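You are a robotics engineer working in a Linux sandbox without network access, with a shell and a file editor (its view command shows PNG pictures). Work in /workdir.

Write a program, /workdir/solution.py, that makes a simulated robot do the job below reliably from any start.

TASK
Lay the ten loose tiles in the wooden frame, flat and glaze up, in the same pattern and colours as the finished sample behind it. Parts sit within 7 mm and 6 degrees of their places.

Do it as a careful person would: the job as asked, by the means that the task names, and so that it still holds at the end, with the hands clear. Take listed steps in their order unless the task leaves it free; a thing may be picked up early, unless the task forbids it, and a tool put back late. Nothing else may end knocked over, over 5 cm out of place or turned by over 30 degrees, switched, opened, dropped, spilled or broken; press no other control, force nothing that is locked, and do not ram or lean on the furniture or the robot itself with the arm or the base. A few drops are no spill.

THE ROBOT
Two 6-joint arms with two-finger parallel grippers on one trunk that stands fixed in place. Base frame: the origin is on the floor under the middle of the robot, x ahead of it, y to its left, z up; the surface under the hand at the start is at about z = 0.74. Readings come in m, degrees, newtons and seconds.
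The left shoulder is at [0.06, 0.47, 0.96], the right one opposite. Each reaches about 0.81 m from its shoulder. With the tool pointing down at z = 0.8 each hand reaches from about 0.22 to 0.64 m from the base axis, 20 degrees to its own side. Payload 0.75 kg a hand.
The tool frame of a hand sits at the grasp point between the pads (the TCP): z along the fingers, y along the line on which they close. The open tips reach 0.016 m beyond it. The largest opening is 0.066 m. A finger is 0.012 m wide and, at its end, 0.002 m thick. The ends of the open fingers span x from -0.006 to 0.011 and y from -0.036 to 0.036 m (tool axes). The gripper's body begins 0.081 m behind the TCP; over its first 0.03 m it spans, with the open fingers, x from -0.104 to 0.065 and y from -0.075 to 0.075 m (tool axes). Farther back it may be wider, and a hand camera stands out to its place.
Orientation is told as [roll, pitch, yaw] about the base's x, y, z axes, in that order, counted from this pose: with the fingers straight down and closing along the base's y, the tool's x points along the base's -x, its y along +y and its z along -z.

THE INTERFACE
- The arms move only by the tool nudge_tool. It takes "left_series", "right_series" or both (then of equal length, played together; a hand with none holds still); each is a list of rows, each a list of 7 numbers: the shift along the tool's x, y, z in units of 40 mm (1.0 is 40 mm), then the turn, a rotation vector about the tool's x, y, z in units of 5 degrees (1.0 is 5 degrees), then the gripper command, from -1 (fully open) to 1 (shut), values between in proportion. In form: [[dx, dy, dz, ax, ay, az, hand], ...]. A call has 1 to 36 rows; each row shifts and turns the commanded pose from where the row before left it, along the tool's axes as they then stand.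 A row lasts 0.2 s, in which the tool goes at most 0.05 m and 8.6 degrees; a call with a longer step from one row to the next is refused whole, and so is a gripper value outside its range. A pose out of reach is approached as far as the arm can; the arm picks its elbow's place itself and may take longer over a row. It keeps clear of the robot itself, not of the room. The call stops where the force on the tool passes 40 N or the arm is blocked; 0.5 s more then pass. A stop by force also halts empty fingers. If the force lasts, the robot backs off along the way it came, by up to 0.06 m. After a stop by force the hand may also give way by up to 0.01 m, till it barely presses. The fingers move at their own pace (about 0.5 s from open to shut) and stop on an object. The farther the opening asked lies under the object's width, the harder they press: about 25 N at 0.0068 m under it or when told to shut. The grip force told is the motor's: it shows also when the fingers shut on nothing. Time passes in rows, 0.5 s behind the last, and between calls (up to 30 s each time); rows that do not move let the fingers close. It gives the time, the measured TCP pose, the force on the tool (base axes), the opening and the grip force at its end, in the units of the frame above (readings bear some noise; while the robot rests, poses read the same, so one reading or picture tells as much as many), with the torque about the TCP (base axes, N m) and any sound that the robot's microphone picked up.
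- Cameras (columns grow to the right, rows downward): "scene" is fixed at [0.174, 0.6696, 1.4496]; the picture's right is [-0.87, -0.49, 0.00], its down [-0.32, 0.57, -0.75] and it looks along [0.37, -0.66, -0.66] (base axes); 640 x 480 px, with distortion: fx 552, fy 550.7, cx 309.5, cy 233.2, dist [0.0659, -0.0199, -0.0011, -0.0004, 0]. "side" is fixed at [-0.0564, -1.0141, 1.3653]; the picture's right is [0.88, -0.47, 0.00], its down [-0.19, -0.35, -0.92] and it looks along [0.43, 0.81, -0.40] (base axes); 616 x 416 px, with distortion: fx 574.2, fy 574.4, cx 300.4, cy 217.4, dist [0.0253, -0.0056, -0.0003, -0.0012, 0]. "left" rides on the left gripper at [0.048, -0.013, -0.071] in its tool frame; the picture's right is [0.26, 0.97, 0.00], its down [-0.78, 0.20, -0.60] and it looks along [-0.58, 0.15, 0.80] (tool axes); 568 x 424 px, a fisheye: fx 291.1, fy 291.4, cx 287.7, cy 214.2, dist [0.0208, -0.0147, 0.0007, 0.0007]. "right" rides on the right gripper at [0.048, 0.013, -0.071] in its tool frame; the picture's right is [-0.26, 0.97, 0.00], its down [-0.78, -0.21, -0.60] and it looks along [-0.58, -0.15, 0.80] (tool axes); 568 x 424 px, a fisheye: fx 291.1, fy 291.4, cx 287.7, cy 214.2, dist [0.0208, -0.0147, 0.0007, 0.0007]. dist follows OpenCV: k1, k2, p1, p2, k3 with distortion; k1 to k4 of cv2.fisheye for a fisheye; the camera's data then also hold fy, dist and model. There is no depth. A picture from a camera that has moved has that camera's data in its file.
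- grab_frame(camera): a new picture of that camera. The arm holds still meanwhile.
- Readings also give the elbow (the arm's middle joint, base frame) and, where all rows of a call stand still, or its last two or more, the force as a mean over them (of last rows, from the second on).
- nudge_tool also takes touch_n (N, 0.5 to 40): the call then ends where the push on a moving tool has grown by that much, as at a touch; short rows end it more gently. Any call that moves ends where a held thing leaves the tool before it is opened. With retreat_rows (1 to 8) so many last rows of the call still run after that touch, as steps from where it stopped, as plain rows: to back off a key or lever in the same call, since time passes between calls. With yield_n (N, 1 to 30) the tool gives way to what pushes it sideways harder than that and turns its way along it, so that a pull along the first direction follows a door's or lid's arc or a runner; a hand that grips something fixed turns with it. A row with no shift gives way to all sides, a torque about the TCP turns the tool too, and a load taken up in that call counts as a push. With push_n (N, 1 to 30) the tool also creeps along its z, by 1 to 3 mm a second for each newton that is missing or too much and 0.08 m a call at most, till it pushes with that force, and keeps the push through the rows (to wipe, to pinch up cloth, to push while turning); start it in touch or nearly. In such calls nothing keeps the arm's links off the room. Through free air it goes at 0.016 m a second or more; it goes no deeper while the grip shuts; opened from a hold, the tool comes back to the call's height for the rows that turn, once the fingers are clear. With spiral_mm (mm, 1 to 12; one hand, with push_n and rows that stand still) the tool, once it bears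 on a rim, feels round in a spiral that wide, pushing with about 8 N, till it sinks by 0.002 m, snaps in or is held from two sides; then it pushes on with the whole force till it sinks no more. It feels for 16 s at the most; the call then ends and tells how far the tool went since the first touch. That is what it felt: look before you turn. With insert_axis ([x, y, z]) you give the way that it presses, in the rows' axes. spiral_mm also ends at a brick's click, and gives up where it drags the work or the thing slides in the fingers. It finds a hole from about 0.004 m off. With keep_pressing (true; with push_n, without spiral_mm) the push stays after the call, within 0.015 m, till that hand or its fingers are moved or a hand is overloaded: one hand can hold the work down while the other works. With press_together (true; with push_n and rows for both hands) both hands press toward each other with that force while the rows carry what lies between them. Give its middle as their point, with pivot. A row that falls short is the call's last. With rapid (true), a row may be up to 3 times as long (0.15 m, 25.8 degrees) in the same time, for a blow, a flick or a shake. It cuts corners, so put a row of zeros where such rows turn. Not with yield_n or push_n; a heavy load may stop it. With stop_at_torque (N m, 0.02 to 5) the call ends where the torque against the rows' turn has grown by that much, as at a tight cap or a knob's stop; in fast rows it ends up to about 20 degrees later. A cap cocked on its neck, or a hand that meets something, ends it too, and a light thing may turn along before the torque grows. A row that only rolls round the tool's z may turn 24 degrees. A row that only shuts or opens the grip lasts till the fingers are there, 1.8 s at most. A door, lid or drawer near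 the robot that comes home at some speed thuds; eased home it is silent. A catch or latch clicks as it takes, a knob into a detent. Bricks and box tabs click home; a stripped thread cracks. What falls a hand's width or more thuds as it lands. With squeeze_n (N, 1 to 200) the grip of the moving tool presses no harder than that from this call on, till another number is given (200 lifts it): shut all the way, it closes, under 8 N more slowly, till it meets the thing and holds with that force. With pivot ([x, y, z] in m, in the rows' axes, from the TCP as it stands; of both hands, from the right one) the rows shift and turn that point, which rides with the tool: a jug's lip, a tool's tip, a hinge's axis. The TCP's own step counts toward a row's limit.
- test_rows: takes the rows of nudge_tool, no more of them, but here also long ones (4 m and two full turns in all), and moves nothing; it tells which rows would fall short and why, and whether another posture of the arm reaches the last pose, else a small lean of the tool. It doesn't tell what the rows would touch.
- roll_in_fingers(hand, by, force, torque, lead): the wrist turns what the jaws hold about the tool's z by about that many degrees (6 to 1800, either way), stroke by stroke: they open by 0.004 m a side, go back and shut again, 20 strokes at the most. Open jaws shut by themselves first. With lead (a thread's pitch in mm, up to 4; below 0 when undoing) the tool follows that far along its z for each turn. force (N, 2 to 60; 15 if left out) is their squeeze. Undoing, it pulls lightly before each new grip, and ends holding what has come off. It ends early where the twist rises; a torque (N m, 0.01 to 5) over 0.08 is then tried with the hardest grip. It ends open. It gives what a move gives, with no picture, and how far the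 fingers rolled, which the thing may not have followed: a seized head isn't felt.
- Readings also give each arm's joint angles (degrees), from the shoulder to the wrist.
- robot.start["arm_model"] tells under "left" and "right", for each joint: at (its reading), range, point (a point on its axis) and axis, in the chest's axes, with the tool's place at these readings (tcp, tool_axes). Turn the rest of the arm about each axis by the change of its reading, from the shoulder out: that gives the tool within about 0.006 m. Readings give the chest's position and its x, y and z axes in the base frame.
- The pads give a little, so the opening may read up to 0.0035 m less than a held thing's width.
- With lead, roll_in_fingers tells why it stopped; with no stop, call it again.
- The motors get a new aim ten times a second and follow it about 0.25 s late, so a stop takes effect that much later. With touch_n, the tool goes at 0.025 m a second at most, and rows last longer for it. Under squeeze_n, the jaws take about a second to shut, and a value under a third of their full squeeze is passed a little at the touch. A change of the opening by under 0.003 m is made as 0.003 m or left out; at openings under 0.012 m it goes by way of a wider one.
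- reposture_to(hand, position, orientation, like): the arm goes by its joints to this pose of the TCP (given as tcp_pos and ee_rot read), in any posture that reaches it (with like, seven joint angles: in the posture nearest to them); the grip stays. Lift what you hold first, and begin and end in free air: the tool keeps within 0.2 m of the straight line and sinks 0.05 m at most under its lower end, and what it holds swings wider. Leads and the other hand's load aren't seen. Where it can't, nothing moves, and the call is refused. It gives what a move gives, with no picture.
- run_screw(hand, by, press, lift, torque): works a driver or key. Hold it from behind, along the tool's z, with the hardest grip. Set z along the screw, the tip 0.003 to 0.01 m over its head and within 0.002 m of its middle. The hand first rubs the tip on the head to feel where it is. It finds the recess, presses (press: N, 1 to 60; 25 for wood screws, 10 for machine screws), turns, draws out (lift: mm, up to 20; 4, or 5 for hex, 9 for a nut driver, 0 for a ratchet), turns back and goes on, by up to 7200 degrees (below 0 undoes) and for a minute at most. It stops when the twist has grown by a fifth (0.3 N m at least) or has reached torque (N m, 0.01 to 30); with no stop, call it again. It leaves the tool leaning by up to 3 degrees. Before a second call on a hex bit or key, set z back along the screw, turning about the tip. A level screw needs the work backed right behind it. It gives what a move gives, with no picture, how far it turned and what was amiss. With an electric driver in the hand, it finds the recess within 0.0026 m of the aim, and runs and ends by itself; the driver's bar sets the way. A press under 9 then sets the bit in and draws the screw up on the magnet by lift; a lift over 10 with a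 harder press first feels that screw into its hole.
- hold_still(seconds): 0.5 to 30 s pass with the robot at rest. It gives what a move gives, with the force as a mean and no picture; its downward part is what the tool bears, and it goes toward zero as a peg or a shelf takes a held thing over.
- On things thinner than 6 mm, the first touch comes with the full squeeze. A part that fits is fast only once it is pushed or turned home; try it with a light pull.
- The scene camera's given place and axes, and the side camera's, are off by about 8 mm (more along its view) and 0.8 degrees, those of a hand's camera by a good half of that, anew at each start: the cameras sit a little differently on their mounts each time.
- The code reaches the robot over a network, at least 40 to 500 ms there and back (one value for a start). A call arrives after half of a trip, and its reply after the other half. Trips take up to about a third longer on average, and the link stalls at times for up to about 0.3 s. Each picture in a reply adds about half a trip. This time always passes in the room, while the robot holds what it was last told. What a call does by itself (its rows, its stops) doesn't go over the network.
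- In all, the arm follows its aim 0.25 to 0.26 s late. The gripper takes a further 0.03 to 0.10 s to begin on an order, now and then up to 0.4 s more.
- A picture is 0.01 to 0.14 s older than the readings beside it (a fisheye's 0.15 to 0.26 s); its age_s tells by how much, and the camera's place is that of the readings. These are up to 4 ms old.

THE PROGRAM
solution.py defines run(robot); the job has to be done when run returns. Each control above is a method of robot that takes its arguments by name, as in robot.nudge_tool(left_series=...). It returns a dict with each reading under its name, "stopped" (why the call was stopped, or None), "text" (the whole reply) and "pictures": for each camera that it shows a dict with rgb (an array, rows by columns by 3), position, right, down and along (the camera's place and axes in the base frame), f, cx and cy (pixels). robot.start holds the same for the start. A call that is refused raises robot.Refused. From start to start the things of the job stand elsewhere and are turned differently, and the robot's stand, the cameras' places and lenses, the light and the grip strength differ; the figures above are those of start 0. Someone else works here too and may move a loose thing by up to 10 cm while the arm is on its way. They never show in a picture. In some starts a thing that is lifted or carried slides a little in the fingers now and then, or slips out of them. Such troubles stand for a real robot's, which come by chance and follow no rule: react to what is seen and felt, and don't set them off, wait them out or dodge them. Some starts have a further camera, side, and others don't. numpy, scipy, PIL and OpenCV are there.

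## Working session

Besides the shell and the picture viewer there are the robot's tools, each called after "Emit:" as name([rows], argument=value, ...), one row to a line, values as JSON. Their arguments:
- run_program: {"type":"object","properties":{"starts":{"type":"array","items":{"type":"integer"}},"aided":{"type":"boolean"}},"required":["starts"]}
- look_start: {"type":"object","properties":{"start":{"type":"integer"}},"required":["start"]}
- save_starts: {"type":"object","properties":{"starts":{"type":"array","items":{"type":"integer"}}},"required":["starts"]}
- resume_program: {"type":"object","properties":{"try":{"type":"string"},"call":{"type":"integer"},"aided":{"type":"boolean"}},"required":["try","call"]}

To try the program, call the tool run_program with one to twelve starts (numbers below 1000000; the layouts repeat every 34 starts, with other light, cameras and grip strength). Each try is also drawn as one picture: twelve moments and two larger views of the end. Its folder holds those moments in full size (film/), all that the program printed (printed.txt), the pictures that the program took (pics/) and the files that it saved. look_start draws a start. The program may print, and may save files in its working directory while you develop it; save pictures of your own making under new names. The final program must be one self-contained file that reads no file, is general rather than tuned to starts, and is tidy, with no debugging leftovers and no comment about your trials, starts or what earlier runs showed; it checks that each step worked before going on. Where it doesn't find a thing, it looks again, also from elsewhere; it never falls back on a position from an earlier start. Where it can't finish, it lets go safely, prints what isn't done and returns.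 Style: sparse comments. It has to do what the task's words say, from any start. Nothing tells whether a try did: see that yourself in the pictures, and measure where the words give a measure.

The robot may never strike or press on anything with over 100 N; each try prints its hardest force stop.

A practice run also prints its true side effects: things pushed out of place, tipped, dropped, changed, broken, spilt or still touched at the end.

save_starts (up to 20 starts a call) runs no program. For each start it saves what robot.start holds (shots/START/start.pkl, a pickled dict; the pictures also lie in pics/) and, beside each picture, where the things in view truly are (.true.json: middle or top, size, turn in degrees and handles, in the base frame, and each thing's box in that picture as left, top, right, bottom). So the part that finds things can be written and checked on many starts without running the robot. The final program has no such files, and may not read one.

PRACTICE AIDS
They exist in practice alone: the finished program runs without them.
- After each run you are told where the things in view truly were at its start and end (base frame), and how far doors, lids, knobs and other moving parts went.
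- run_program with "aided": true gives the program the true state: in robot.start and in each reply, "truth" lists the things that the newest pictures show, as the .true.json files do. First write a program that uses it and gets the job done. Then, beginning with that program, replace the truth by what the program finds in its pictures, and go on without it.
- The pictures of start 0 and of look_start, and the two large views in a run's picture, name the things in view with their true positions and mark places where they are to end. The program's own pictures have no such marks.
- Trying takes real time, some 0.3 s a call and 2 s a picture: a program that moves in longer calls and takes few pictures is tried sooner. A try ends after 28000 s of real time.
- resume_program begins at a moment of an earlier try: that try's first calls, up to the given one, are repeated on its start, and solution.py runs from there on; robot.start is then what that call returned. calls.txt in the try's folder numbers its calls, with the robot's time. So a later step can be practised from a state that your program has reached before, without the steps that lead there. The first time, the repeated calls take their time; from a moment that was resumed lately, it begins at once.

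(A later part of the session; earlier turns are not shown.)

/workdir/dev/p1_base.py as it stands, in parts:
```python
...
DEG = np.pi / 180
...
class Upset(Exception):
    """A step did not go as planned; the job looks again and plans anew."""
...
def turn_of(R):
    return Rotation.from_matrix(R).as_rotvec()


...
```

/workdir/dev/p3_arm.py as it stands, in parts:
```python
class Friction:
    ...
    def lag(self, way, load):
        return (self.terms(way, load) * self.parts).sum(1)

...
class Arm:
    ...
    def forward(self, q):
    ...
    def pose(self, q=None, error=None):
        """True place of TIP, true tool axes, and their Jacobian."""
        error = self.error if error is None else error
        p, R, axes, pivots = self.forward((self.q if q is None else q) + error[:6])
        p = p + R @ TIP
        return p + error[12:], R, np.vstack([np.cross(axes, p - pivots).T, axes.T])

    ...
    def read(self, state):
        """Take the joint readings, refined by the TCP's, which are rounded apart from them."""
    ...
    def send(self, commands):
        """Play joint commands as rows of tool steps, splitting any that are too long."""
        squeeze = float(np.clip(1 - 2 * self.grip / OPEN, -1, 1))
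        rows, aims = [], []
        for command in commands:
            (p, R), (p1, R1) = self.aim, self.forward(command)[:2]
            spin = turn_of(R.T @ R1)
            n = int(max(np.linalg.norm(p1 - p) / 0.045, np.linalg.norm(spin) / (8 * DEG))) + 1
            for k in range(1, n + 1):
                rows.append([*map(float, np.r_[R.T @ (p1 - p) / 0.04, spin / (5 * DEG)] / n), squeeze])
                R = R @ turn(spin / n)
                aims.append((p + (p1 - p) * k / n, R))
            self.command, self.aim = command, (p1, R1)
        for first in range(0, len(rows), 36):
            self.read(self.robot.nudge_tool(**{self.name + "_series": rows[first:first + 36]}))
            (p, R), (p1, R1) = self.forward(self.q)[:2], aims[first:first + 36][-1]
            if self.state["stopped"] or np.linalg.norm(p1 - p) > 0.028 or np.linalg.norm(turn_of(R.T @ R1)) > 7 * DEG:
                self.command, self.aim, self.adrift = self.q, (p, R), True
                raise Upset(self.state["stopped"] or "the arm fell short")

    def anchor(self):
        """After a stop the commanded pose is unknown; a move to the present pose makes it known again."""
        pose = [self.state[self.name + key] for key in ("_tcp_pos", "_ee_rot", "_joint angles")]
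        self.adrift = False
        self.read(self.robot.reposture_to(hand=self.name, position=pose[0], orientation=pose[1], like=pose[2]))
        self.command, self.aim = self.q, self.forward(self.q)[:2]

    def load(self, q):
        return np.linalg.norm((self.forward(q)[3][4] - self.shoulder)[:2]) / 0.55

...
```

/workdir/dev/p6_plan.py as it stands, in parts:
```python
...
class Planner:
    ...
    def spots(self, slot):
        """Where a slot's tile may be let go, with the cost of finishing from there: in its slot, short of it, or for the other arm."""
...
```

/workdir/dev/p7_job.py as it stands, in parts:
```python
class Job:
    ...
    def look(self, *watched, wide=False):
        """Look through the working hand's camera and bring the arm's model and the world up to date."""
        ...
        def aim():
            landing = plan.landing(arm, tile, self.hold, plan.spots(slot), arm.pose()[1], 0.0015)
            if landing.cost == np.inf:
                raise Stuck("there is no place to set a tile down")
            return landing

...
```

```bash
cd /workdir/dev; cat p7_job.py
```

```text
class Job:
    def __init__(self, robot):
        self.robot = robot
        self.arms = [Arm(robot, name) for name in ("left", "right")]
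        self.cameras = [name for name in ("scene", "side") if name in robot.start["pictures"]]
        self.arm = self.world = self.plan = self.held = self.hold = None
        self.stirred, self.inspected = [], False

    def picture(self, camera):
        return View(self.robot.grab_frame(camera=camera)["pictures"][camera])

    def glance(self, camera):
        """Look through a fixed camera."""
        view, world = self.picture(camera), self.world
        align(view, world.bodies, world.bodies, {view: full_root(0.014, DEG)}, ((30, 100), (6, 10), (3, 1)))
        return view if world.observe(view, full_root(0.003, 0.2 * DEG), []) else None

    def look(self, *watched, wide=False):
        """Look through the working hand's camera and bring the arm's model and the world up to date."""
        arm, world, tile = self.arm, self.world, self.held
        view = self.picture(arm.name)
        if tile and arm.gap < WIDTH - 0.01:
            self.let_slip()
            raise Upset("the tile slipped out")
        if wide:
            steady = [body for body in world.bodies if body is not tile]
            edges = align(view, steady, steady, {view: arm.sight(view)}, ((70, 300), (16, 30), (4, 1)))
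            if edges and edges.fit.mean() > 0.3:
                arm.learn(edges.moved[view])
        root, held = arm.sight(view), None
        if tile:
            p, R, _ = arm.pose()
            tile.p, tile.R, tile.carrier = p + R @ self.hold[0], R @ self.hold[1], view
            axes = tile.R @ about_z(np.pi / 2 * (abs(self.hold[1][1, 0]) > 0.7))
            held = tile, np.kron(np.eye(2), axes) * [0.004, 0.001, 0.003, 1.5 * DEG, 5 * DEG, 1.5 * DEG]
            align(view, world.bodies, [tile], dict([held]), ((40, 80), (10, 10)))
        for other in self.stirred:
            world.refit(view, other)
        near = [body for body in world.bodies if any(np.linalg.norm(body.p - other.p) < 0.2 for other in self.stirred)]
        edges = world.observe(view, root, world.bodies if wide else [*watched, *near], held)
        self.stirred = []
        if edges:
            arm.learn(edges.moved[view], edges.narrow[view])
            if tile:
                (p, R, _), (eye, axes) = arm.pose(), arm.camera()
                Q = axes @ view.R.T
                self.hold = R.T @ (eye + Q @ (tile.p - view.p) - p), R.T @ Q @ tile.R
        else:
            arm.sight(view)
        world.review(view)
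        for body in watched if arm.tip[2] > CARRY_Z - 0.015 else []:
            if body.shown < 3 or body.fit < 0.3:
                body.found = bool(world.refit(view, body) or world.refit(view, body, 0.015, 12 * DEG))
        if not all(body.found for body in (world.frame, *watched)):
            raise Upset("something has moved")
        return view if edges else None

    def let_slip(self):
        tile, self.held = self.held, None
        tile.p, tile.found, tile.carrier = self.arm.tip * LEVEL + UP * FLOOR_Z, False, None

    def travel(self, tip, R, opening=None):
        """Rise, cross high enough over everything and come down to a pose."""
        arm, path = self.arm, None
        boxes = self.world.boxes(self.held) if self.world else []
        points = hand_points(OPEN, 0.005)
        if self.held:
            points = np.vstack([points, self.hold[0] + self.held.corners @ self.hold[1].T])
        if opening is not None and arm.tip[2] < CARRY_Z - 0.012:
            self.rise()
        arm.grip = arm.grip if opening is None else opening
        for height in (CARRY_Z, 0.825, 0.86, 0.91):
            over = np.r_[tip[:2], max(tip[2], height)]
            if path and not arm.postures(over, R):
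                break
            up = arm.line(arm.tip + UP * max(height - arm.tip[2], 0), 0.012)
            across = arm.route(over, R, up[-1])
            path = up + up[-1:] + across + (across[-1:] + arm.route(tip, R, across[-1], 0.015) if over[2] > tip[2] else [])
            if min(clearance(p + points @ Q.T, boxes) for p, Q, _ in map(arm.pose, across)) > 0.009:
                break
        arm.follow(path)

    def rise(self, back=np.zeros(3)):
        """Back off and lift the hand straight up to carrying height."""
        arm = self.arm
        tip = arm.tip + back
        up = arm.line(tip) if back.any() else []
        arm.follow(up + [arm.approach(np.r_[tip[:2], z], arm.pose()[1], arm.q, [0, 1, 2])
                         for z in np.linspace(tip[2], max(CARRY_Z, tip[2]), 5)[1:]])

    def settle(self, point, R, offset=np.zeros(3), slack=0.001, free=True):
        """Bring a point that rides with the hand to a place: with the wrist if need be, then finely without it."""
        arm = self.arm
        p, Q, _ = arm.pose()
        twist = turn_of(R @ Q.T)
        if free and (abs(twist[2]) > DEG or np.linalg.norm(twist) > 2.5 * DEG or np.linalg.norm(point - Q @ offset - p) > 0.015):
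            arm.follow(arm.route(point - R @ offset + UP * 0.004, R, arm.q, 0.01))
        for _ in range(2):
            p, Q, _ = arm.pose()
            if np.linalg.norm(point - Q @ offset - p) > slack:
                arm.follow(arm.line(point - Q @ offset), free)

    def park(self):
        if self.arm:
            self.travel(np.array([0.25, 0.45 * self.arm.side, 0.98]), TOOL_DOWN, None if self.held else OPEN)
            self.arm = None

    def use(self, arm):
        if arm is not self.arm:
            self.park()
            self.arm = arm

    def visit(self, arm, spot, height, azimuth, lean):
        """Hold the open hand over a spot, or as near to it as the arm reaches."""
        self.use(arm)
        tip, R = np.r_[spot[:2], height], leaning(-arm.side * azimuth * DEG, lean * DEG)
        while arm.spare(tip, R) < 0.02:
            tip = tip + 0.01 * heading(bearing(arm.shoulder - tip))
        self.travel(tip, R, None if self.held else OPEN)

    def find_frame(self):
        """Find the frame through a fixed camera, or else through a hand's; all else is placed relative to it."""
        ahead = np.array([0.55, 0, 0])
        for self.arm in self.arms:
            self.park()
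        for camera in self.cameras + self.arms:
            if camera in self.arms:
                self.visit(camera, ahead - [0.12, 0, 0], 0.95, 30, 20)
                view = self.picture(camera.name)
            else:
                view = self.picture(camera)
            frame = frame_in(view, ahead, 0.3)
            if frame and frame.fit > 0.4:
                align(view, [frame], [frame], {view: full_root(0.008, 0.8 * DEG), frame: flat_root(0.03, 3 * DEG)}, ((4, 1), (3, 1)))
                self.world = World(frame)
                return self.world.discover(view, [BOARD_Z + THICK], TILES)
        raise Stuck("the frame was not found")

    def take_stock(self, view):
        if view:
            self.world.discover(view, [BOARD_Z + THICK], TILES)
            self.world.study(view)

    def survey(self):
        """Calibrate both arms on the kit, find all tiles and read the sample."""
        world = self.world
        for arm in self.arms:
            tips = []
            for x, y, *stance in ((-0.09, 0.26, 0.92, 0, 0), (-0.07, 0.09, 0.88, 20, 30), (-0.06, 0.22, 0.84, 90, 35)):
                self.visit(arm, world.frame.p + [x, y * arm.side, 0], *stance)
                view = self.look(wide=True)
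                self.take_stock(view)
                tips.append(seen_tip(view or self.picture(arm.name), arm))
            arm.learn_tip(np.median(tips, axis=0))
        more = itertools.product(((0.9, -30, 10), (0.86, 50, 25), (0.95, 0, -10)), (0.34, 0.18), self.arms)
        for camera in [*self.cameras, *more, None]:
            reading = world.pattern()
            if reading and reading[1] == 0 and len(world.readings) > 1:
                break
            if camera in self.cameras:
                self.park()
                self.take_stock(self.glance(camera))
            elif camera:
                stance, y, arm = camera
                self.visit(arm, world.frame.p + [-0.06, y * arm.side, 0], *stance)
                self.take_stock(self.look(wide=True))
        if not reading or reading[1] > 1:
            raise Stuck("the tiles and the sample could not be matched")
        world.tiles = world.bodies[1:]
        self.plan = Planner(world, self.arms, reading[0])

    def search(self, lost):
        """Look for a lost thing round its last place, then from elsewhere."""
        world = self.world
        near, far = sorted(self.arms, key=lambda arm: np.linalg.norm(arm.shoulder - lost.p))
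        near, far = (self.arm, self.arm) if self.held else (near, far)
        looks = [(near, lost.p - [0.03, 0, 0], 0.9, 0, 5), (near, lost.p + [0, 0.05 * near.side, 0], 0.88, 70, 15),
                 (far, lost.p - [0.05, 0, 0], 0.92, 40, 20)]
        looks += [(arm, world.frame.p + [-0.08, y * arm.side, 0], 0.93, azimuth, 5)
                  for azimuth in (0, 45) for arm in (near, far) for y in (0.1, 0.3)]
        for stance in looks:
            self.visit(*stance)
            if lost is world.frame:
                view = self.picture(self.arm.name)
                self.arm.sight(view)
                world.refind_frame(view)
            elif view := self.look():
                world.discover(view, np.array([BOARD_Z, FLOOR_Z - 0.005, FLOOR_Z, FLOOR_Z + 0.008]) + THICK, 0)
            if lost.found:
                return
        raise Stuck("the frame was lost" if lost is world.frame else "a %s tile was lost" % lost.colour)

    def hover(self, arm, tile, tip, R, opening):
        """Go over the place of a grasp or push and check that the tile is still as planned for."""
        before = tile.place(tile.corners)
        self.use(arm)
        self.travel(np.r_[tip[:2], max(CARRY_Z, tip[2] + 0.025)], R, opening)
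        self.look(tile)
        if np.abs(tile.place(tile.corners) - before).max() > 0.005:
            raise Upset("the tile lies otherwise than thought")

    def pick(self, grasp):
        arm, tile = grasp.arm, grasp.tile
        self.hover(arm, tile, tile.place(grasp.point), tile.R @ grasp.axes, grasp.opening)
        tip, R = tile.place(grasp.point), tile.R @ grasp.axes
        self.settle(tip + UP * 0.011, R, slack=0.0015)
        self.stirred = [tile]
        for _ in range(3):
            self.settle(tip, R, slack=0.0012, free=False)
            self.look(tile)
            tip, miss = tile.place(grasp.point), tile.place(grasp.point) - arm.tip
            if np.linalg.norm(miss) > 0.009:
                raise Upset("the fingers are not round the tile")
            if abs(miss[2]) < 0.0015 and np.linalg.norm(miss) < 0.003:
                break
        arm.fingers(0)
        if not WIDTH - 0.005 < arm.gap < WIDTH + 0.004:
            self.stirred = [tile]
            arm.fingers(grasp.opening)
            raise Upset("the grasp failed")
        p, R, _ = arm.pose()
        self.held, self.hold = tile, (R.T @ (tile.p - p) * [1, 0, 1], R.T @ tile.R)
        tile.carrier = None
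        self.rise()
        self.look()

    def release_height(self, landing):
        """How far over its landing a tile has to be let go for the opening fingers to clear everything."""
        points = np.vstack([hand_points(WIDTH), hand_points(RELEASE)]) - self.hold[0]
        lifts = np.arange(0.002, 0.03, 0.0005)
        clear = clearance(landing.place + lifts[:, None, None] * UP + points @ landing.R.T, self.world.boxes(self.held)) > 0.0016
        return lifts[clear].min(initial=lifts[-1])

    def set_down(self, slot):
        arm, tile, plan = self.arm, self.held, self.plan

        def aim():
            landing = plan.landing(arm, tile, self.hold, plan.spots(slot), arm.pose()[1], 0.0015)
            if landing.cost == np.inf:
                raise Stuck("there is no place to set a tile down")
            return landing

        def miss(landing):
            p, R, _ = arm.pose()
            offsets = self.hold[0] + tile.corners @ self.hold[1].T
            return np.abs((p + offsets @ R.T - landing.place - (offsets - self.hold[0]) @ landing.R.T)[:, :2]).max()

        landing = aim()
        self.travel((landing.place - landing.R @ self.hold[0]) * LEVEL + UP * CARRY_Z, landing.R)
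        self.look()
        landing = aim()
        for hovering in (True, False):
            for _ in range(3):
                if miss(landing) > (0.03 if hovering else 0.004):
                    raise Upset("the tile is not over its place")
                lift = self.release_height(plan.snug(arm, slot, landing, self.hold))
                self.settle(landing.place + UP * (max(lift + 0.004, THICK + 0.0035) if hovering else lift),
                            landing.R, self.hold[0], 0.0008, hovering)
                self.look()
                landing = aim()
                if miss(landing) < (0.0014 if hovering else 0.002):
                    break
        for _ in range(2):
            snug = plan.snug(arm, slot, landing, self.hold)
            if np.abs(snug.place - tile.p)[:2].max() > 0.001:
                self.settle(snug.place + UP * self.release_height(snug), snug.R, self.hold[0], 0.0008, False)
                self.look()
        p, R, _ = arm.pose()
        tile.p, tile.R = p + R @ self.hold[0], R @ self.hold[1]
        self.world.lay(tile)
        self.held, self.stirred = None, [tile]
        arm.fingers(RELEASE)
        self.rise()
        self.look(tile)

    def push(self, push):
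        arm, tile, frame = push.arm, push.tile, self.world.frame

        def start():
            depth = tile.half[2] - push.contact[2]
            return tile.place(push.contact - push.way * push.standoff) - nose(push.axes, depth, tile.R @ push.normal)

        self.hover(arm, tile, start(), push.axes, 0)
        self.settle(start() + UP * 0.01, push.axes, slack=0.0015)
        self.settle(start(), push.axes, free=False)
        self.look(tile)
        self.stirred = [tile]
        if arm.tip[2] > start()[2] + 0.003:
            raise Upset("the fingers did not get down beside the tile")
        way, touch = tile.R @ push.way, tile.place(push.contact)
        length = max((frame.place(push.end) - touch) @ way, 0)
        for stage in np.linspace(0, length, int(length / 0.012) + 2)[1:].tolist() + [length]:
            p, R, _ = arm.pose()
            goal = touch + way * stage - nose(R, tile.half[2] - push.contact[2], tile.R @ push.normal)
            if (goal - p) @ way > 0.001:
                arm.follow(arm.line(goal, 0.004), False)
        tile.p = tile.p + way * LEVEL * max(length - (goal - arm.tip) @ way, 0)
        self.rise(-way * 0.003)
        self.look(tile)

    def recover(self):
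        """Get the hand up and clear after an upset, and see how things stand."""
        arm = self.arm
        if self.held and arm.gap < WIDTH - 0.01:
            self.let_slip()
        self.rise()
        if arm.adrift:
            arm.anchor()
        if self.plan and self.world.frame.found:
            self.look()

    def advance(self, slot):
        self.plan.arm, self.inspected = self.arm, False
        slot.tries += 1
        if slot.tries > 30:
            raise Stuck("%s would not go in" % slot)
        for margin in (0.003, 0.0015, 0.0):
            move = self.plan.next_move(slot, margin)
            if move:
                return self.push(move) if isinstance(move, Push) else self.pick(move)
            if self.world.seated(slot, *LOOSE):
                slot.done = True
                return
        slot.tries += 3
        slot.tile.found = False

    def inspect(self):
        """Look the finished work over with both hands."""
        world = self.world
        for arm in sorted(self.arms, key=lambda arm: arm is not self.arm):
            self.visit(arm, world.frame.p + [-0.04, 0.05 * arm.side, 0], 0.87, 45, 25)
            self.stirred = list(world.tiles)
            self.look()
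        self.inspected = True

    def open_slots(self):
        for slot in self.plan.slots:
            slot.done = self.world.seated(slot, *(LOOSE if slot.done or slot.tries > 5 else TIGHT)) and slot.tile is not self.held
        return [slot for slot in self.plan.slots if not slot.done]

    def step(self):
        """Do the next thing; False once all tiles have been seen in their places."""
        world = self.world
        if not self.plan:
            self.survey() if world else self.find_frame()
            return True
        slots = self.open_slots()
        lost = [body for body in (world.frame, *world.tiles) if not body.found]
        if lost and (lost[0] is world.frame or not self.held):
            self.search(lost[0])
        elif self.held:
            self.set_down(next(slot for slot in slots if slot.tile is self.held))
        elif slots:
            self.advance(min(slots, key=lambda slot: np.abs(world.frame.local(slot.tile.p)).max() > FRAME_OUT + 0.01))
        elif not self.inspected:
            self.inspect()
        else:
            return False
        return True

    def work(self, step, tries):
        """Repeat a step until it says that it is through, recovering from upsets."""
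        upset = False
        for _ in range(tries):
            try:
                if upset and self.arm:
                    self.recover()
                upset = False
                if not step():
                    return
            except (Upset, self.robot.Refused):
                upset = True
        raise Stuck("too many steps went wrong")

    def withdraw(self):
        """Set down anything held where the hand is and take the hand away."""
        if self.held:
            arm = self.arm
            middle = arm.tip + arm.pose()[1] @ self.hold[0]
            drop = self.world.support(self.held) - 0.003
            arm.follow(arm.line(arm.tip - UP * np.clip(drop, 0, middle[2] - BOARD_Z)), False)
            arm.fingers(RELEASE)
            self.held = None
        self.park()


def run(robot):
    job = Job(robot)
    try:
        job.work(job.step, 250)
        print("All tiles are laid.")
    except Stuck as trouble:
        left = [str(slot) for slot in job.open_slots()] if job.plan else ["all tiles"]
        print("Stopped, as %s. Not laid: %s." % (trouble, "; ".join(left) or "none"))
    try:
        job.work(job.withdraw, 4)
    except Stuck:
        print("The hand could not be taken away.")
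```

```bash
cd /workdir/dev; cat h1.py b.sh lib.py; cat o.py
```

```text
import sys, time, traceback, pickle
sys.path.insert(0, '/workdir/dev')
from dbg import Rec, overlay, dump, undump
RESUME, CUT = None, 9999
_run = run
def run(robot):
    robot = Rec(robot); L = robot.log; S = {'n': 0, 'job': None}
    def name(t): return 'frame' if isinstance(t, Frame) else '%s%d' % (t.colour[0].upper(), t.cells) + ('#%d' % S['job'].world.tiles.index(t) if t in S['job'].world.tiles else '')
    def loc(t):
        w = S['job'].world
        s = '%s(%.1f,%.1f,%.1f y%.1f t%.1f%s fit%.2f/%d)' % (name(t), *(w.frame.local(t.p) * 1e3), (t.yaw - w.frame.yaw) / DEG, t.tilt / DEG, '' if t.flat else ' PROP', t.fit, t.shown)
        if not t.found: s += 'LOST'
        T = robot.truth or []
        fr = [x for x in T if x['name'] == 'wooden frame']
        if fr: S['fr'] = fr[0]
        c = [x for x in T if x['name'] == ('oblong tile' if getattr(t, 'cells', 0) == 2 else 'square tile')]
        if c and 'fr' in S and t is not w.frame:
            F = Frame(S['fr']['centre'], wrap(S['fr']['yaw'] * DEG, np.pi / 2))
            x = min(c, key=lambda x: np.linalg.norm(F.local(np.array(x['centre'])) - w.frame.local(t.p)))
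            d = (F.local(np.array(x['centre'])) - w.frame.local(t.p)) * 1e3
            s += ' true+(%.1f,%.1f,%.1f y%.1f t%.0f)' % (*d, wrap(x['yaw'] * DEG - F.yaw - t.yaw + w.frame.yaw, t.period) / DEG, x['tilt'])
        return s
    def wrapm(cls, k, before=None, after=None):
        f = getattr(cls, k)
        def g(self, *a, **kw):
            if before: before(self, *a, **kw)
            r = None
            try:
                r = f(self, *a, **kw); return r
            finally:
                if after: after(self, r, *a, **kw)
        setattr(cls, k, g)
    wrapm(Job, '__init__', after=lambda j, r, *a: S.update(job=j))
    def obs(w, e, view, *a, **k):
        S['n'] += 1; S['e'] = e
        overlay(view, e, 'v%03d.jpg' % robot.n)
    wrapm(World, 'observe', after=obs)
    def looked(j, r, *watched, **k):
        e = S.get('e')
        L('  look', j.arm.name[0], 'fit %.2f' % e.fit.mean() if e else 'NOFIT', 'tip', np.round(j.world.frame.local(j.arm.tip) * 1e3, 1), *[loc(t) for t in ([j.held] if j.held else []) + list(watched)])
    def prelook(j, *w, **k): dump((j, w, k), 'l%03d.pkl' % (robot.n + 1), globals())
    def pic(j, v, c):
        with open('p%03d.pkl' % robot.n, 'wb') as f: pickle.dump((robot.last['pictures'][c], robot.truth, S.get('fr')), f)
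    wrapm(Job, 'picture', after=pic)
    wrapm(Job, 'look', before=prelook, after=looked)
    mf = open('moves.txt', 'w')
    def pre(a, path, free=True): S['q0'] = a.q
    def post(a, r, path, free=True):
        r2 = lambda v: np.round(v, 2).tolist()
        print(robot.n, a.name[0], int(free), 'dq', r2((path[-1] - S['q0']) / DEG), 'miss', r2((a.q - path[-1]) / DEG), 'lag', r2((a.q - a.command) / DEG), 'mm', r2((a.tip - a.pose(path[-1])[0]) * 1e3), 'q5 %.0f' % (a.q[4] / DEG), file=mf, flush=True)
    wrapm(Arm, 'follow', before=pre, after=post)
    def mv(j, m):
        R = m.axes if isinstance(m, Push) else m.tile.R @ m.axes
        L('PUSH' if isinstance(m, Push) else 'PICK', m.arm.name, loc(m.tile), 'az%d lean%d' % (bearing(R[:, 2]) / DEG, np.arccos(-R[2, 2]) / DEG), 'cost', m.cost,
          *(['dir%d len%.1f' % (bearing(m.tile.R @ m.way) / DEG, np.linalg.norm(j.world.frame.place(m.end) - m.tile.place(m.contact)) * 1e3), 'at', m.contact * 1e3] if isinstance(m, Push) else ['pt', m.point * 1e3, 'open', m.opening * 1e3]))
    wrapm(Job, 'pick', before=mv); wrapm(Job, 'push', before=mv)
    wrapm(Job, 'set_down', before=lambda j, s: L('SET', str(s), 'slot', s.middle * 1e3, 'hold', j.hold[0] * 1e3, 'gap', j.arm.gap * 1e3), after=lambda j, r, s: L('  misfit', np.array(j.world.misfit(s)) * [1e3, 1 / DEG]))
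    wrapm(Job, 'release_height', after=lambda j, r, l: L('  landing', np.round(j.world.frame.local(l.place) * 1e3, 1), 'lift', r * 1e3, 'cost', l.cost))
    wrapm(Job, 'search', before=lambda j, t: L('SEARCH', loc(t)), after=lambda j, r, t: L('  ->', loc(t)))
    wrapm(Job, 'recover', before=lambda j: L('RECOVER'))
    wrapm(Job, 'inspect', after=lambda j, r: L('INSPECTED', *['\n   %s %s' % (np.round(np.array(j.world.misfit(s)) * [1e3, 1 / DEG], 1), loc(s.tile)) for s in j.plan.slots]))
    def surveyed(j, r):
        L('SURVEY', 'frame', j.world.frame.p * 1e3, j.world.frame.yaw / DEG, 'readings', len(j.world.readings), *['\n   ' + loc(t) + str(np.round(t.hues, 2)) for t in j.world.tiles])
        for a in j.arms: L(a.name, 'err', a.error[:6] / DEG, a.error[6:9] * 1e3, a.error[9:12] / DEG, a.error[12:] * 1e3)
        if j.plan: L(*['\n   %s <- %s' % (s, name(s.tile)) for s in j.plan.slots])
    wrapm(Job, 'survey', after=surveyed)
    wrapm(Job, 'take_stock', after=lambda j, r, v: L('  stock', len(j.world.bodies) - 1, 'readings', len(j.world.readings)))
    def snap(j, slot): dump((j, slot), 's%03d.pkl' % robot.n, globals())
    wrapm(Job, 'advance', before=snap)
    Upset.__init__ = lambda s, *a: (Exception.__init__(s, *a), L('UPSET', *a))[0]
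    Stuck.__init__ = lambda s, *a: (Exception.__init__(s, *a), L('STUCK', *a))[0]
    t0 = time.process_time()
    if RESUME:
        old = undump('/workdir/runs/%s/s%03d.pkl' % RESUME[:2], globals(), robot)[0]; robot.n = RESUME[1]
        def init(j, r): j.__dict__.update(old.__dict__); S['job'] = j
        Job.__init__ = init
    def cut(j, s):
        if robot.n > CUT: raise Stuck('cut')
    wrapm(Job, 'advance', before=cut)
    try:
        _run(robot)
    except Exception:
        L(traceback.format_exc()); print(traceback.format_exc()[-600:])
    L('END cpu', time.process_time() - t0)
    print('calls', robot.n, 'clock', robot.clock)
#!/bin/bash
/workdir/dev/build.sh p1_base.py p2_vision.py p3_arm.py p4_find.py p5_world.py p6_plan.py p7_job.py "$@"; python3 -m py_compile /workdir/solution.py
import pickle,json,time,os,sys
for f in('p1_base.py','p2_vision.py','p3_arm.py','p4_find.py','p5_world.py','p6_plan.py','p7_job.py'):
    if os.path.exists('/workdir/dev/'+f): exec(compile(open('/workdir/dev/'+f).read(),f,'exec'))
from dbg import overlay
np.set_printoptions(precision=2,suppress=True,linewidth=200)
COLS=['green','blue','white','white','green','white','green','yellow','blue','yellow']
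def load(s): return pickle.load(open('/workdir/shots/%d/start.pkl'%s,'rb'))
def true_world(s):
    best=None
    for c in('scene','side','left','right'):
        f='/workdir/shots/%d/pics/000_%s.true.json'%(s,c)
        if not os.path.exists(f): continue
        T=json.load(open(f))['things']; t=[x for x in T if x['name'] in('oblong tile','square tile')]; fr=[x for x in T if x['name']=='wooden frame']
        if len(t)==10 and fr: return [Tile(x['centre'],x['yaw']*DEG,c,1+(x['size'][0]>0.07)) for x,c in zip(t,COLS)],Frame(fr[0]['centre'],0)
    return None
def restore(path):
    from dbg import undump
    return undump(path,globals(),None)
def restore_old(path):
    d=pickle.load(open(path,'rb')); s=int(path.split('_start')[1].split('/')[0])
    st=load(s if os.path.exists('/workdir/shots/%d'%s) else 0)
    class Rb: start=st
    job=Job(Rb); fr=Frame(d['frame']['p'],0); fr.R=d['frame']['R']; w=job.world=World(Frame(d['board']['p']-[0.01,0,0],bearing(d['board']['R'][:,0]))); w.frame=fr
    for t in d['tiles']:
        T=Tile(t['p'],0,t['colour'],t['cells']); T.R,T.flat,T.found=t['R'],t['flat'],t['found']; T.carrier=fr if T.flat and w.level(T.p)==FLOOR_Z else None; w.tiles.append(T)
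    for a in job.arms:
        a.error,a.q=d['arms'][a.name]['error'],d['arms'][a.name]['q']; a.command=a.q; a.aim=a.forward(a.q)[:2]
        if a.name==d['arm']: job.arm=a
    pl=job.plan=Planner.__new__(Planner); pl.world,pl.arms,pl.arm,pl.rng,pl.slots=w,job.arms,job.arm,np.random.default_rng(0),[]
    for x in d['slots']:
        S=Slot(x['cells'],x['colour']); S.tile,S.done,S.tries,S.widened=w.tiles[x['tile']],x['done'],x['tries'],x['widened']; pl.slots.append(S)
    return job,pl.slots[d['slot']]
```

```bash
cd /workdir; cat dev/dbg.py | head -70; sed -n '/^401 /,/^440 /p' runs/015_start5/moves.txt | cut -c1-220 | head -40; grep -n "^40[3-7]" runs/015_start5/replies.txt | cut -c1-700 | head
```

```text
import numpy as np, cv2, pickle
class Rec:
    """logs calls"""
    def __init__(s,robot): s._r=robot; s.start=robot.start; s.Refused=robot.Refused; s.truth=robot.start.get('truth'); s.f=open('log.txt','w'); s.n=0; s.clock=0; s.g=open('replies.txt','w')
    def __getattr__(s,k):
        if k.startswith('__'): raise AttributeError(k)
        fn=getattr(s._r,k)
        def call(**a):
            r=s.last=fn(**a); s.n+=1
            print('#%d'%s.n,k,{x:(len(y) if 'series' in x else y) for x,y in a.items()},'' if k=='grab_frame' else r.get('text','').replace('\n',' | '),file=s.g,flush=True)
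            if r.get('truth'): s.truth=r['truth']
            if r.get('clock'): s.clock=r['clock']
            if r.get('stopped'): s.log('STOP',r['stopped'])
            for l in r.get('text','').split('\n'):
                if 'sound' in l.lower() or 'heard' in l.lower(): s.log('SOUND',l)
            return r
        return call
    def __getstate__(s): return {}
    def log(s,*a):
        print('[%d %.0fs]'%(s.n,s.clock),*[np.round(x.astype(float),1 if np.abs(x).max()>30 else 2).tolist() if isinstance(x,np.ndarray) else (round(float(x),2) if isinstance(x,(float,np.floating)) else x) for x in a],file=s.f,flush=True)
def overlay(view,e,name,k=1):
    im=cv2.resize(view.rgb.astype(np.uint8),None,fx=k,fy=k,interpolation=cv2.INTER_CUBIC)
    if e is not None and e.count:
        for p,f in zip(e.px,e.fit):
            cv2.circle(im,tuple(int(round(v*8)) for v in((p+.5)*k-.5)),10,(0,255,0) if f>0.3 else(255,0,0),-1,cv2.LINE_AA,3)
    if name: cv2.imwrite(name,im[:,:,::-1],[cv2.IMWRITE_JPEG_QUALITY,85])
    return im

def dump(obj,path,G):
    class P(pickle.Pickler):
        def persistent_id(s,o):
            if isinstance(o,type) and o.__name__ in('Job','World','Planner','Arm','Friction','Body','Tile','Frame','Slot','View'): return o.__name__
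            if isinstance(o,Rec): return 'robot'
            if isinstance(o,G['View']): return 'none'
            if isinstance(o,dict) and 'pictures' in o and o['pictures']: return ('state',{k:v for k,v in o.items() if k!='pictures'})
    with open(path,'wb') as f: P(f).dump(obj)
def undump(path,G,robot):
    class U(pickle.Unpickler):
        def persistent_load(s,k): return k[1] if isinstance(k,tuple) else robot if k=='robot' else None if k=='none' else G[k]
    return U(open(path,'rb')).load()
```

```bash
cd /workdir; ls runs/015_start5 | grep -v "pkl\|jpg"; sed -n 400,412p runs/015_start5/calls.txt | cut -c1-300; grep "^\[40[1-9]\|^\[41\|^\[42" runs/015_start5/log.txt | cut -c1-200
```

```text
calls.txt
film
film.png
log.txt
moves.txt
pics
printed.txt
replies.txt
solution.py
400 728.9 s nudge_tool
401 729.3 s grab_frame
402 734.5 s nudge_tool
403 735.1 s grab_frame
404 736.8 s nudge_tool
405 738.2 s nudge_tool
406 739.7 s nudge_tool
407 741.6 s nudge_tool
408 742.9 s reposture_to
409 743.4 s grab_frame
410 745.5 s nudge_tool
411 746.0 s grab_frame
412 748.0 s nudge_tool
[42 98s]   look r fit 0.71 tip [78.2, -75.5, 19.4] Y1#9(77.0,-75.9,19.7 y89.4 t1.2 fit0.42/12) true+(1.0,-0.1,-0.7 y0.6 t1)
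[42 98s]   landing [78.5, -78.5, 5.0] lift 4.5 cost 0.0
[401 729s]   look l fit 0.68 tip [-49.8, 354.3, 35.7] B1#2(-49.0,353.0,35.8 y5.5 t3.6 fit0.65/9) true+(-2.0,-2.0,-0.8 y-0.5 t3)
[401 729s] SET the blue tile at row 4, column 3 slot [-78.0, -26.0, 5.0] hold [-1.02, 0.76, 0.84] gap 48.8
[403 734s]   look l fit 0.70 tip [-79.9, -19.9, 28.4] B1#2(-79.2,-20.9,28.7 y-0.4 t2.6 fit0.38/10) true+(0.2,-0.1,0.3 y0.4 t2)
[403 734s]   landing [-78.0, -27.5, 5.0] lift 8.0 cost 0.02
[406 740s] UPSET the arm fell short
[406 740s]   misfit [24.32, 0.38]
[406 740s] RECOVER
[409 743s]   look l fit 0.74 tip [-75.5, -23.8, 55.7] B1#2(-74.8,-25.1,55.8 y0.3 t3.2 fit0.59/10) true+(-0.2,1.1,0.2 y-0.3 t3)
[409 743s] SET the blue tile at row 4, column 3 slot [-78.0, -26.0, 5.0] hold [-1.02, 0.67, 0.78] gap 48.8
[411 746s]   look l fit 0.73 tip [-81.6, -21.7, 28.8] B1#2(-80.8,-22.5,29.1 y0.1 t2.4 fit0.42/10) true+(-0.2,0.5,-0.1 y-0.1 t2)
[411 746s]   landing [-78.0, -28.0, 5.0] lift 8.0 cost 0.02
[414 750s]   look l fit 0.72 tip [-78.0, -22.6, 15.3] B1#2(-77.5,-22.1,15.7 y-0.2 t1.9 fit0.65/9) true+(0.5,-0.9,0.3 y0.2 t2)
[414 750s]   landing [-78.0, -28.0, 5.0] lift 8.5 cost 0.08
[417 753s]   look l fit 0.74 tip [-78.9, -23.5, 16.4] B1#2(-78.3,-22.9,16.8 y-0.8 t2.0 fit0.67/11) true+(0.3,-1.1,0.2 y0.8 t2)
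[417 753s]   landing [-78.0, -28.5, 5.0] lift 8.0 cost 0.06
[420 757s]   look l fit 0.75 tip [-77.4, -25.2, 16.9] B1#2(-76.9,-24.9,17.2 y-0.6 t1.7 fit0.64/11) true+(-0.1,-1.1,-0.2 y0.6 t2)
[420 757s]   landing [-78.0, -28.5, 5.0] lift 8.0 cost 0.07
[423 760s]   look l fit 0.70 tip [-78.4, -24.9, 11.4] B1#2(-78.0,-24.1,11.9 y-1.0 t2.1 fit0.66/8) true+(-0.0,-1.9,0.1 y1.0 t2)
[423 760s]   landing [-78.0, -28.5, 5.0] lift 8.5 cost 0.07
[425 763s]   look l fit 0.73 tip [-76.6, -26.1, 13.9] B1#2(-76.0,-25.6,14.2 y-0.6 t1.7 fit0.69/9) true+(0.0,-1.4,-0.2 y0.6 t1)
[425 763s]   landing [-78.0, -28.5, 5.0] lift 8.0 cost 0.07
[428 766s]   look l fit 0.72 tip [-78.8, -27.5, 10.4] B1#2(-78.3,-27.0,10.7 y-1.2 t1.9 fit0.69/8) true+(0.3,-2.0,0.3 y0.2 t2)
[428 766s]   landing [-78.1, -28.5, 5.0] lift 8.0 cost 0.07
[429 769s] UPSET the arm fell short
[429 769s]   misfit [5.84, 1.2]
[429 769s] RECOVER
```

```bash
cd /workdir; grep "^40[0-9] \|^41[0-9] \|^42[0-9] " runs/015_start5/moves.txt | cut -c1-220 ; grep "^#40[3-8] \|^#42[7-9]" runs/015_start5/replies.txt | cut -c1-900
```

```text
400 l 1 dq [-0.0, -7.73, 3.64, 0.0, 0.0, 0.0] miss [-0.11, 0.33, 0.06, -0.62, 0.41, 0.71] lag [0.13, 1.72, -0.25, -0.4, 0.0, 0.34] mm [-3.34, 1.3, -3.27] q5 49
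402 l 1 dq [41.0, 27.53, -56.38, -16.56, -0.87, 56.69] miss [0.2, 0.31, 0.48, -1.39, 0.15, 1.24] lag [0.03, 0.24, 0.87, -0.67, -0.06, 0.79] mm [-3.01, 3.94, -9.09] q5 49
404 l 1 dq [0.23, -0.04, 2.08, 2.05, -4.01, -3.18] miss [-0.24, 0.21, -0.25, -0.93, 0.28, 0.65] lag [-0.28, 2.37, -0.43, -0.75, 0.6, 0.53] mm [2.59, 3.44, -2.47] q5 45
405 l 1 dq [0.37, 0.43, -0.54, 0.0, 0.0, 0.0] miss [-0.04, -0.18, 0.62, 0.55, -0.86, -0.5] lag [-0.21, 0.14, 1.19, -0.2, -0.26, 0.03] mm [1.07, -0.08, -0.36] q5 44
406 l 1 dq [0.06, -0.18, 0.26, 0.0, 0.0, 0.0] miss [-0.06, 0.07, 0.34, -0.1, 0.07, 0.31] lag [0.0, 0.0, 0.0, 0.0, 0.0, 0.0] mm [-0.91, 2.07, -3.2] q5 44
407 l 1 dq [-0.0, -3.26, 2.05, 0.0, 0.0, 0.0] miss [-0.02, -1.82, -0.48, -0.36, 0.38, 0.2] lag [-0.02, 0.29, -0.64, -0.36, 0.38, 0.2] mm [4.21, -3.81, 23.41] q5 44
410 l 1 dq [-0.41, 3.4, -3.89, 0.0, 3.33, 1.69] miss [0.16, 0.75, 0.19, -0.08, 0.28, 0.61] lag [0.1, 0.19, 0.63, -0.08, 0.08, 0.23] mm [-4.68, 1.61, -10.24] q5 48
412 l 1 dq [-0.14, 2.26, -2.4, 0.0, 0.0, 0.0] miss [0.04, 0.36, -0.33, 0.2, 0.18, 0.02] lag [0.08, 0.44, 0.23, 0.12, 0.26, 0.25] mm [-1.0, -0.73, -1.92] q5 48
413 l 1 dq [-0.11, -0.27, 0.18, 0.0, 0.0, 0.0] miss [0.1, 0.08, 0.13, -0.62, -0.07, 0.67] lag [0.16, 2.41, -0.51, -0.49, 0.19, 0.93] mm [-0.68, 1.12, -2.76] q5 48
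415 l 1 dq [0.12, 0.18, -0.75, 0.0, 0.0, 0.0] miss [-0.1, -0.08, 0.12, 0.19, -0.3, -0.31] lag [-0.15, 0.31, 0.52, -0.3, -0.11, 0.61] mm [1.56, 0.17, 0.64] q5 48
416 l 1 dq [0.11, -0.06, 0.21, 0.0, 0.0, 0.0] miss [-0.07, -0.1, 0.42, 0.11, 0.39, -0.08] lag [-0.17, 2.2, -0.08, -0.2, 0.28, 0.53] mm [-1.96, 2.0, -1.69] q5 48
418 l 1 dq [0.02, 0.29, -0.79, 0.0, 0.0, 0.0] miss [0.0, 0.03, -0.19, 0.09, -0.2, -0.1] lag [-0.17, 0.27, 0.45, -0.11, 0.08, 0.43] mm [1.17, -1.04, 1.22] q5 48
419 l 1 dq [0.01, -0.12, 0.41, 0.0, 0.0, 0.0] miss [-0.01, 0.16, -0.14, -0.12, 0.2, 0.3] lag [-0.18, 2.37, -0.55, -0.23, 0.28, 0.72] mm [-0.33, 0.51, -1.3] q5 48
421 l 0 dq [0.02, 0.73, -0.67, 0.0, 0.0, 0.0] miss [0.04, 0.01, -0.16, 0.07, -0.09, -0.09] lag [-0.15, 0.33, 0.3, -0.16, 0.19, 0.64] mm [0.38, -1.0, 1.06] q5 48
422 l 0 dq [-0.04, -0.05, 0.26, 0.0, 0.0, 0.0] miss [-0.01, -0.0, 0.21, 0.06, 0.21, -0.29] lag [0.01, 2.29, -0.29, -0.11, 0.39, 0.35] mm [-1.37, 0.89, -1.39] q5 48
424 l 0 dq [-0.0, 0.15, -0.53, 0.0, 0.0, 0.0] miss [0.02, -0.25, 0.39, 0.11, -0.29, -0.01] lag [0.02, 0.04, 0.84, 0.0, 0.11, 0.34] mm [-0.02, -0.0, 0.78] q5 48
426 l 0 dq [0.3, 0.4, -0.54, 0.0, 0.0, 0.0] miss [-0.25, 0.29, -0.49, 0.02, 0.27, 0.0] lag [-0.39, 0.33, 0.35, 0.03, 0.37, 0.34] mm [2.36, 1.1, -0.44] q5 48
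427 l 0 dq [0.21, -0.16, 0.22, 0.0, 0.0, 0.0] miss [-0.11, 0.2, -0.05, -0.04, 0.27, -0.14] lag [-0.5, 2.45, -0.55, -0.01, 0.64, 0.21] mm [-0.13, 1.5, -2.32] q5 48
429 l 0 dq [0.08, -0.06, -0.25, 0.0, 0.0, 0.0] miss [-0.03, -0.12, 0.2, -0.47, -0.18, 0.65] lag [0.0, 0.0, 0.0, 0.0, 0.0, 0.0] mm [0.99, 1.29, -0.52] q5 48
#403 grab_frame {'camera': 'left'} 
#404 nudge_tool {'left_series': 2} clock: 736.8 | left_tcp_pos: [0.4777, -0.0567, 0.809] | left_ee_rot: [-6.1, -42.6, -79.4] | left_ft_force: [8.9, -8.6, -3.5] | left_torque: [0.14, 0.03, -0.12] | left_finger_gap: 0.0488 | left_finger_force: 24.1 | left_joint angles: [43.4, 59.4, 0.0, 51.4, 43.0, 44.8, -63.2] | left_elbow: [0.27, 0.2719, 1.062] | right_tcp_pos: [0.2483, -0.4419, 0.9903] | right_ee_rot: [4.3, 2.1, -5.0] | right_ft_force: [-0.1, 0.6, -1.1] | right_torque: [0.0, -0.05, -0.01] | right_finger_gap: 0.0659 | right_finger_force: 0.0 | right_joint angles: [3.7, -30.2, 0.0, 131.7, 4.7, 80.0, 7.8] | right_elbow: [-0.039, -0.4761, 1.2492] | left joints allow a turn about the tool's z of: [110.0, -240.0] | chest position: [-0.0001, 0.0001, 0.9599] | chest axes: [[1.0, 0.0, 0.0], [0.0, 1.0, 0.0], [0.0, 0.0, 1.0]]
#405 nudge_tool {'left_series': 2} clock: 738.2 | left_tcp_pos: [0.4762, -0.0599, 0.8071] | left_ee_rot: [-5.7, -43.0, -79.6] | left_ft_force: [-4.8, 6.7, 2.3] | left_torque: [0.09, 0.08, -0.11] | left_finger_gap: 0.0488 | left_finger_force: 24.2 | left_joint angles: [43.7, 59.6, 0.0, 51.4, 43.6, 43.9, -63.7] | left_elbow: [0.269, 0.27, 1.0602] | right_tcp_pos: [0.2483, -0.4419, 0.9903] | right_ee_rot: [4.3, 2.1, -5.0] | right_ft_force: [0.1, -0.3, -0.2] | right_torque: [-0.04, -0.01, 0.05] | right_finger_gap: 0.0659 | right_finger_force: 0.0 | right_joint angles: [3.7, -30.2, 0.0, 131.7, 4.7, 80.0, 7.8] | right_elbow: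 [-0.039, -0.4761, 1.2492] | left joints allow a turn about the tool's z of: [110.0, -230.0] | chest position: [-0.0001, 0.0001, 0.9599] | chest axes: [[1.0, 0.0, 0.0], [0.0, 1.0, 0.0], [0.0, 0.0, 1.0]]
#406 nudge_tool {'left_series': 2} clock: 739.7 | left_tcp_pos: [0.4743, -0.058, 0.8042] | left_ee_rot: [-6.3, -42.5, -79.0] | left_ft_force: [10.2, -9.6, -5.0] | left_torque: [0.0, -0.05, -0.01] | left_finger_gap: 0.0488 | left_finger_force: 24.4 | left_joint angles: [43.7, 59.5, 0.0, 52.0, 43.5, 44.0, -63.4] | left_elbow: [0.269, 0.2709, 1.061] | right_tcp_pos: [0.2483, -0.4419, 0.9903] | right_ee_rot: [4.3, 2.1, -5.0] | right_ft_force: [0.4, -0.5, -0.1] | right_torque: [-0.01, -0.05, -0.03] | right_finger_gap: 0.0659 | right_finger_force: 0.1 | right_joint angles: [3.7, -30.2, 0.0, 131.7, 4.7, 80.0, 7.8] | right_elbow: [-0.039, -0.4761, 1.2492] | left joints allow a turn about the tool's z of: [110.0, -230.0] | chest position: [-0.0001, 0.0001, 0.9599] | chest axes: [[1.0, 0.0, 0.0], [0.0, 1.0, 0.0], [0.0, 0.0, 1.0]]
#407 nudge_tool {'left_series': 5} clock: 741.6 | left_tcp_pos: [0.4772, -0.0605, 0.8519] | left_ee_rot: [-3.6, -45.0, -81.1] | left_ft_force: [9.8, -9.2, -3.8] | left_torque: [-0.09, 0.02, 0.09] | left_finger_gap: 0.0488 | left_finger_force: 24.3 | left_joint angles: [43.7, 54.4, 0.0, 53.6, 43.1, 44.4, -63.2] | left_elbow: [0.2619, 0.2771, 1.0859] | right_tcp_pos: [0.2483, -0.4419, 0.9903] | right_ee_rot: [4.3, 2.1, -5.0] | right_ft_force: [-0.8, 0.5, -0.5] | right_torque: [0.04, 0.04, -0.02] | right_finger_gap: 0.0659 | right_finger_force: 0.1 | right_joint angles: [3.7, -30.2, 0.0, 131.7, 4.7, 80.0, 7.8] | right_elbow: [-0.039, -0.4761, 1.2492] | left joints allow a turn about the tool's z of: [110.0, -240.0] | chest position: [-0.0001, 0.0001, 0.9599]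 | chest axes: [[1.0, 0.0, 0.0], [0.0, 1.0, 0.0], [0.0, 0.0, 1.0]]
#408 reposture_to {'hand': 'left', 'position': [0.4772, -0.0605, 0.8519], 'orientation': [-3.6, -45.0, -81.1], 'like': [43.7, 54.4, 0.0, 53.6, 43.1, 44.4, -63.2]} clock: 742.9 | left_tcp_pos: [0.4757, -0.0589, 0.8455] | left_ee_rot: [-3.5, -44.5, -81.4] | left_ft_force: [1.4, -2.3, 2.3] | left_torque: [0.04, 0.07, -0.07] | left_finger_gap: 0.0488 | left_finger_force: 23.7 | left_joint angles: [43.7, 54.7, 0.0, 54.2, 43.2, 44.1, -63.8] | left_elbow: [0.262, 0.2768, 1.0852] | right_tcp_pos: [0.2483, -0.4419, 0.9903] | right_ee_rot: [4.3, 2.1, -5.0] | right_ft_force: [-0.2, -0.3, 0.2] | right_torque: [0.0, -0.05, -0.01] | right_finger_gap: 0.0659 | right_finger_force: 0.1 | right_joint angles: [3.7, -30.2, 0.0, 131.7, 4.7, 80.0, 7.8] | right_elbow: [-0.039, -0.4761, 1.2492] | chest position: [-0.0001, 0.0001, 0.9599] | chest axes: [[1.0, 0.0, 0.0], [0.0, 1.0, 0.0], [0.0, 0.0, 1.0]]
#427 nudge_tool {'left_series': 2} clock: 766.3 | left_tcp_pos: [0.4738, -0.0647, 0.8004] | left_ee_rot: [-9.2, -42.3, -78.5] | left_ft_force: [11.3, -10.3, -5.8] | left_torque: [0.03, 0.03, -0.06] | left_finger_gap: 0.0488 | left_finger_force: 23.6 | left_joint angles: [43.6, 62.9, 0.0, 46.0, 43.2, 48.2, -61.5] | left_elbow: [0.273, 0.2671, 1.044] | right_tcp_pos: [0.2483, -0.4419, 0.9903] | right_ee_rot: [4.3, 2.1, -5.0] | right_ft_force: [0.3, -0.2, 0.3] | right_torque: [-0.01, 0.01, -0.01] | right_finger_gap: 0.0659 | right_finger_force: 0.0 | right_joint angles: [3.7, -30.2, 0.0, 131.7, 4.7, 80.0, 7.8] | right_elbow: [-0.039, -0.4761, 1.2492] | left joints allow a turn about the tool's z of: [110.0, -230.0] | chest position: [-0.0001, 0.0001, 0.9599] | chest axes: [[1.0, 0.0, 0.0], [0.0, 1.0, 0.0], [0.0, 0.0, 1.0]]
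#428 grab_frame {'camera': 'left'} 
#429 nudge_tool {'left_series': 2} clock: 768.7 | left_tcp_pos: [0.475, -0.0651, 0.8021] | left_ee_rot: [-9.0, -42.2, -78.2] | left_ft_force: [-0.3, 2.5, -4.6] | left_torque: [-0.02, 0.04, 0.1] | left_finger_gap: 0.0488 | left_finger_force: 23.9 | left_joint angles: [43.7, 62.7, 0.0, 46.0, 42.7, 48.1, -60.9] | left_elbow: [0.2731, 0.267, 1.0449] | right_tcp_pos: [0.2483, -0.4418, 0.9903] | right_ee_rot: [4.3, 2.1, -5.0] | right_ft_force: [-0.5, -0.1, 0.9] | right_torque: [0.02, -0.01, 0.02] | right_finger_gap: 0.0659 | right_finger_force: 0.1 | right_joint angles: [3.7, -30.2, 0.0, 131.7, 4.7, 80.0, 7.8] | right_elbow: [-0.039, -0.4761, 1.2492] | left joints allow a turn about the tool's z of: [110.0, -230.0] | chest position: [-0.0001, 0.0002, 0.9599] | chest axes: [[1.0, 0.0, 0.0], [0.0, 1.0, -0.0001], [0.0, 0.0001, 1.0]]
```

```bash
cd /workdir/dev; python3 - <<'E'
import re
s=open('p3_arm.py').read()
old=s[s.index("            (p, R), (p1, R1) = self.forward(self.q)[:2], aims[first"):s.index("    def anchor(self):")]
new='''            sag = self.friction.lag(0, self.load(self.q))
            (p, R), (p1, R1) = self.forward(self.q - sag)[:2], aims[first:first + 36][-1]
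            if self.state["stopped"] or np.linalg.norm(p1 - p) > 0.03 or np.linalg.norm(turn_of(R.T @ R1)) > 7 * DEG:
                self.command, self.aim, self.adrift = self.q, self.forward(self.q)[:2], True
                raise Upset(self.state["stopped"] or "the arm fell short")

'''
s=s.replace(old,new)
open('p3_arm.py','w').write(s)
s=open('p7_job.py').read()
s=s.replace('''        def aim():
            landing = plan.landing(arm, tile, self.hold, plan.spots(slot), arm.pose()[1], 0.0015)
            if landing.cost''','''        def aim(before=None):
            places, yaws, costs, lined = plan.spots(slot)
            costs = costs + (60 * np.linalg.norm(places - before.place, axis=1) if before else 0)
            landing = plan.landing(arm, tile, self.hold, (places, yaws, costs, lined), arm.pose()[1], 0 if before else 0.0015)
            if landing.cost''')
s=s.replace('''        self.look()
        landing = aim()
        for hovering''','''        self.look()
        landing = aim(landing)
        for hovering''')
s=s.replace('''                landing = aim()
                if miss''','''                landing = aim(landing)
                if miss''')
open('p7_job.py','w').write(s)
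E
grep -n "aim(" p7_job.py; : > o.py; ./b.sh h1.py; df -h /workdir | tail -1; du -sh /workdir/runs/015_start14
```

```text
237:        def aim(before=None):
250:        landing = aim()
253:        landing = aim(landing)
262:                landing = aim(landing)
/dev/vda        252G  2.5G   79G   4% /
248M	/workdir/runs/015_start14
```

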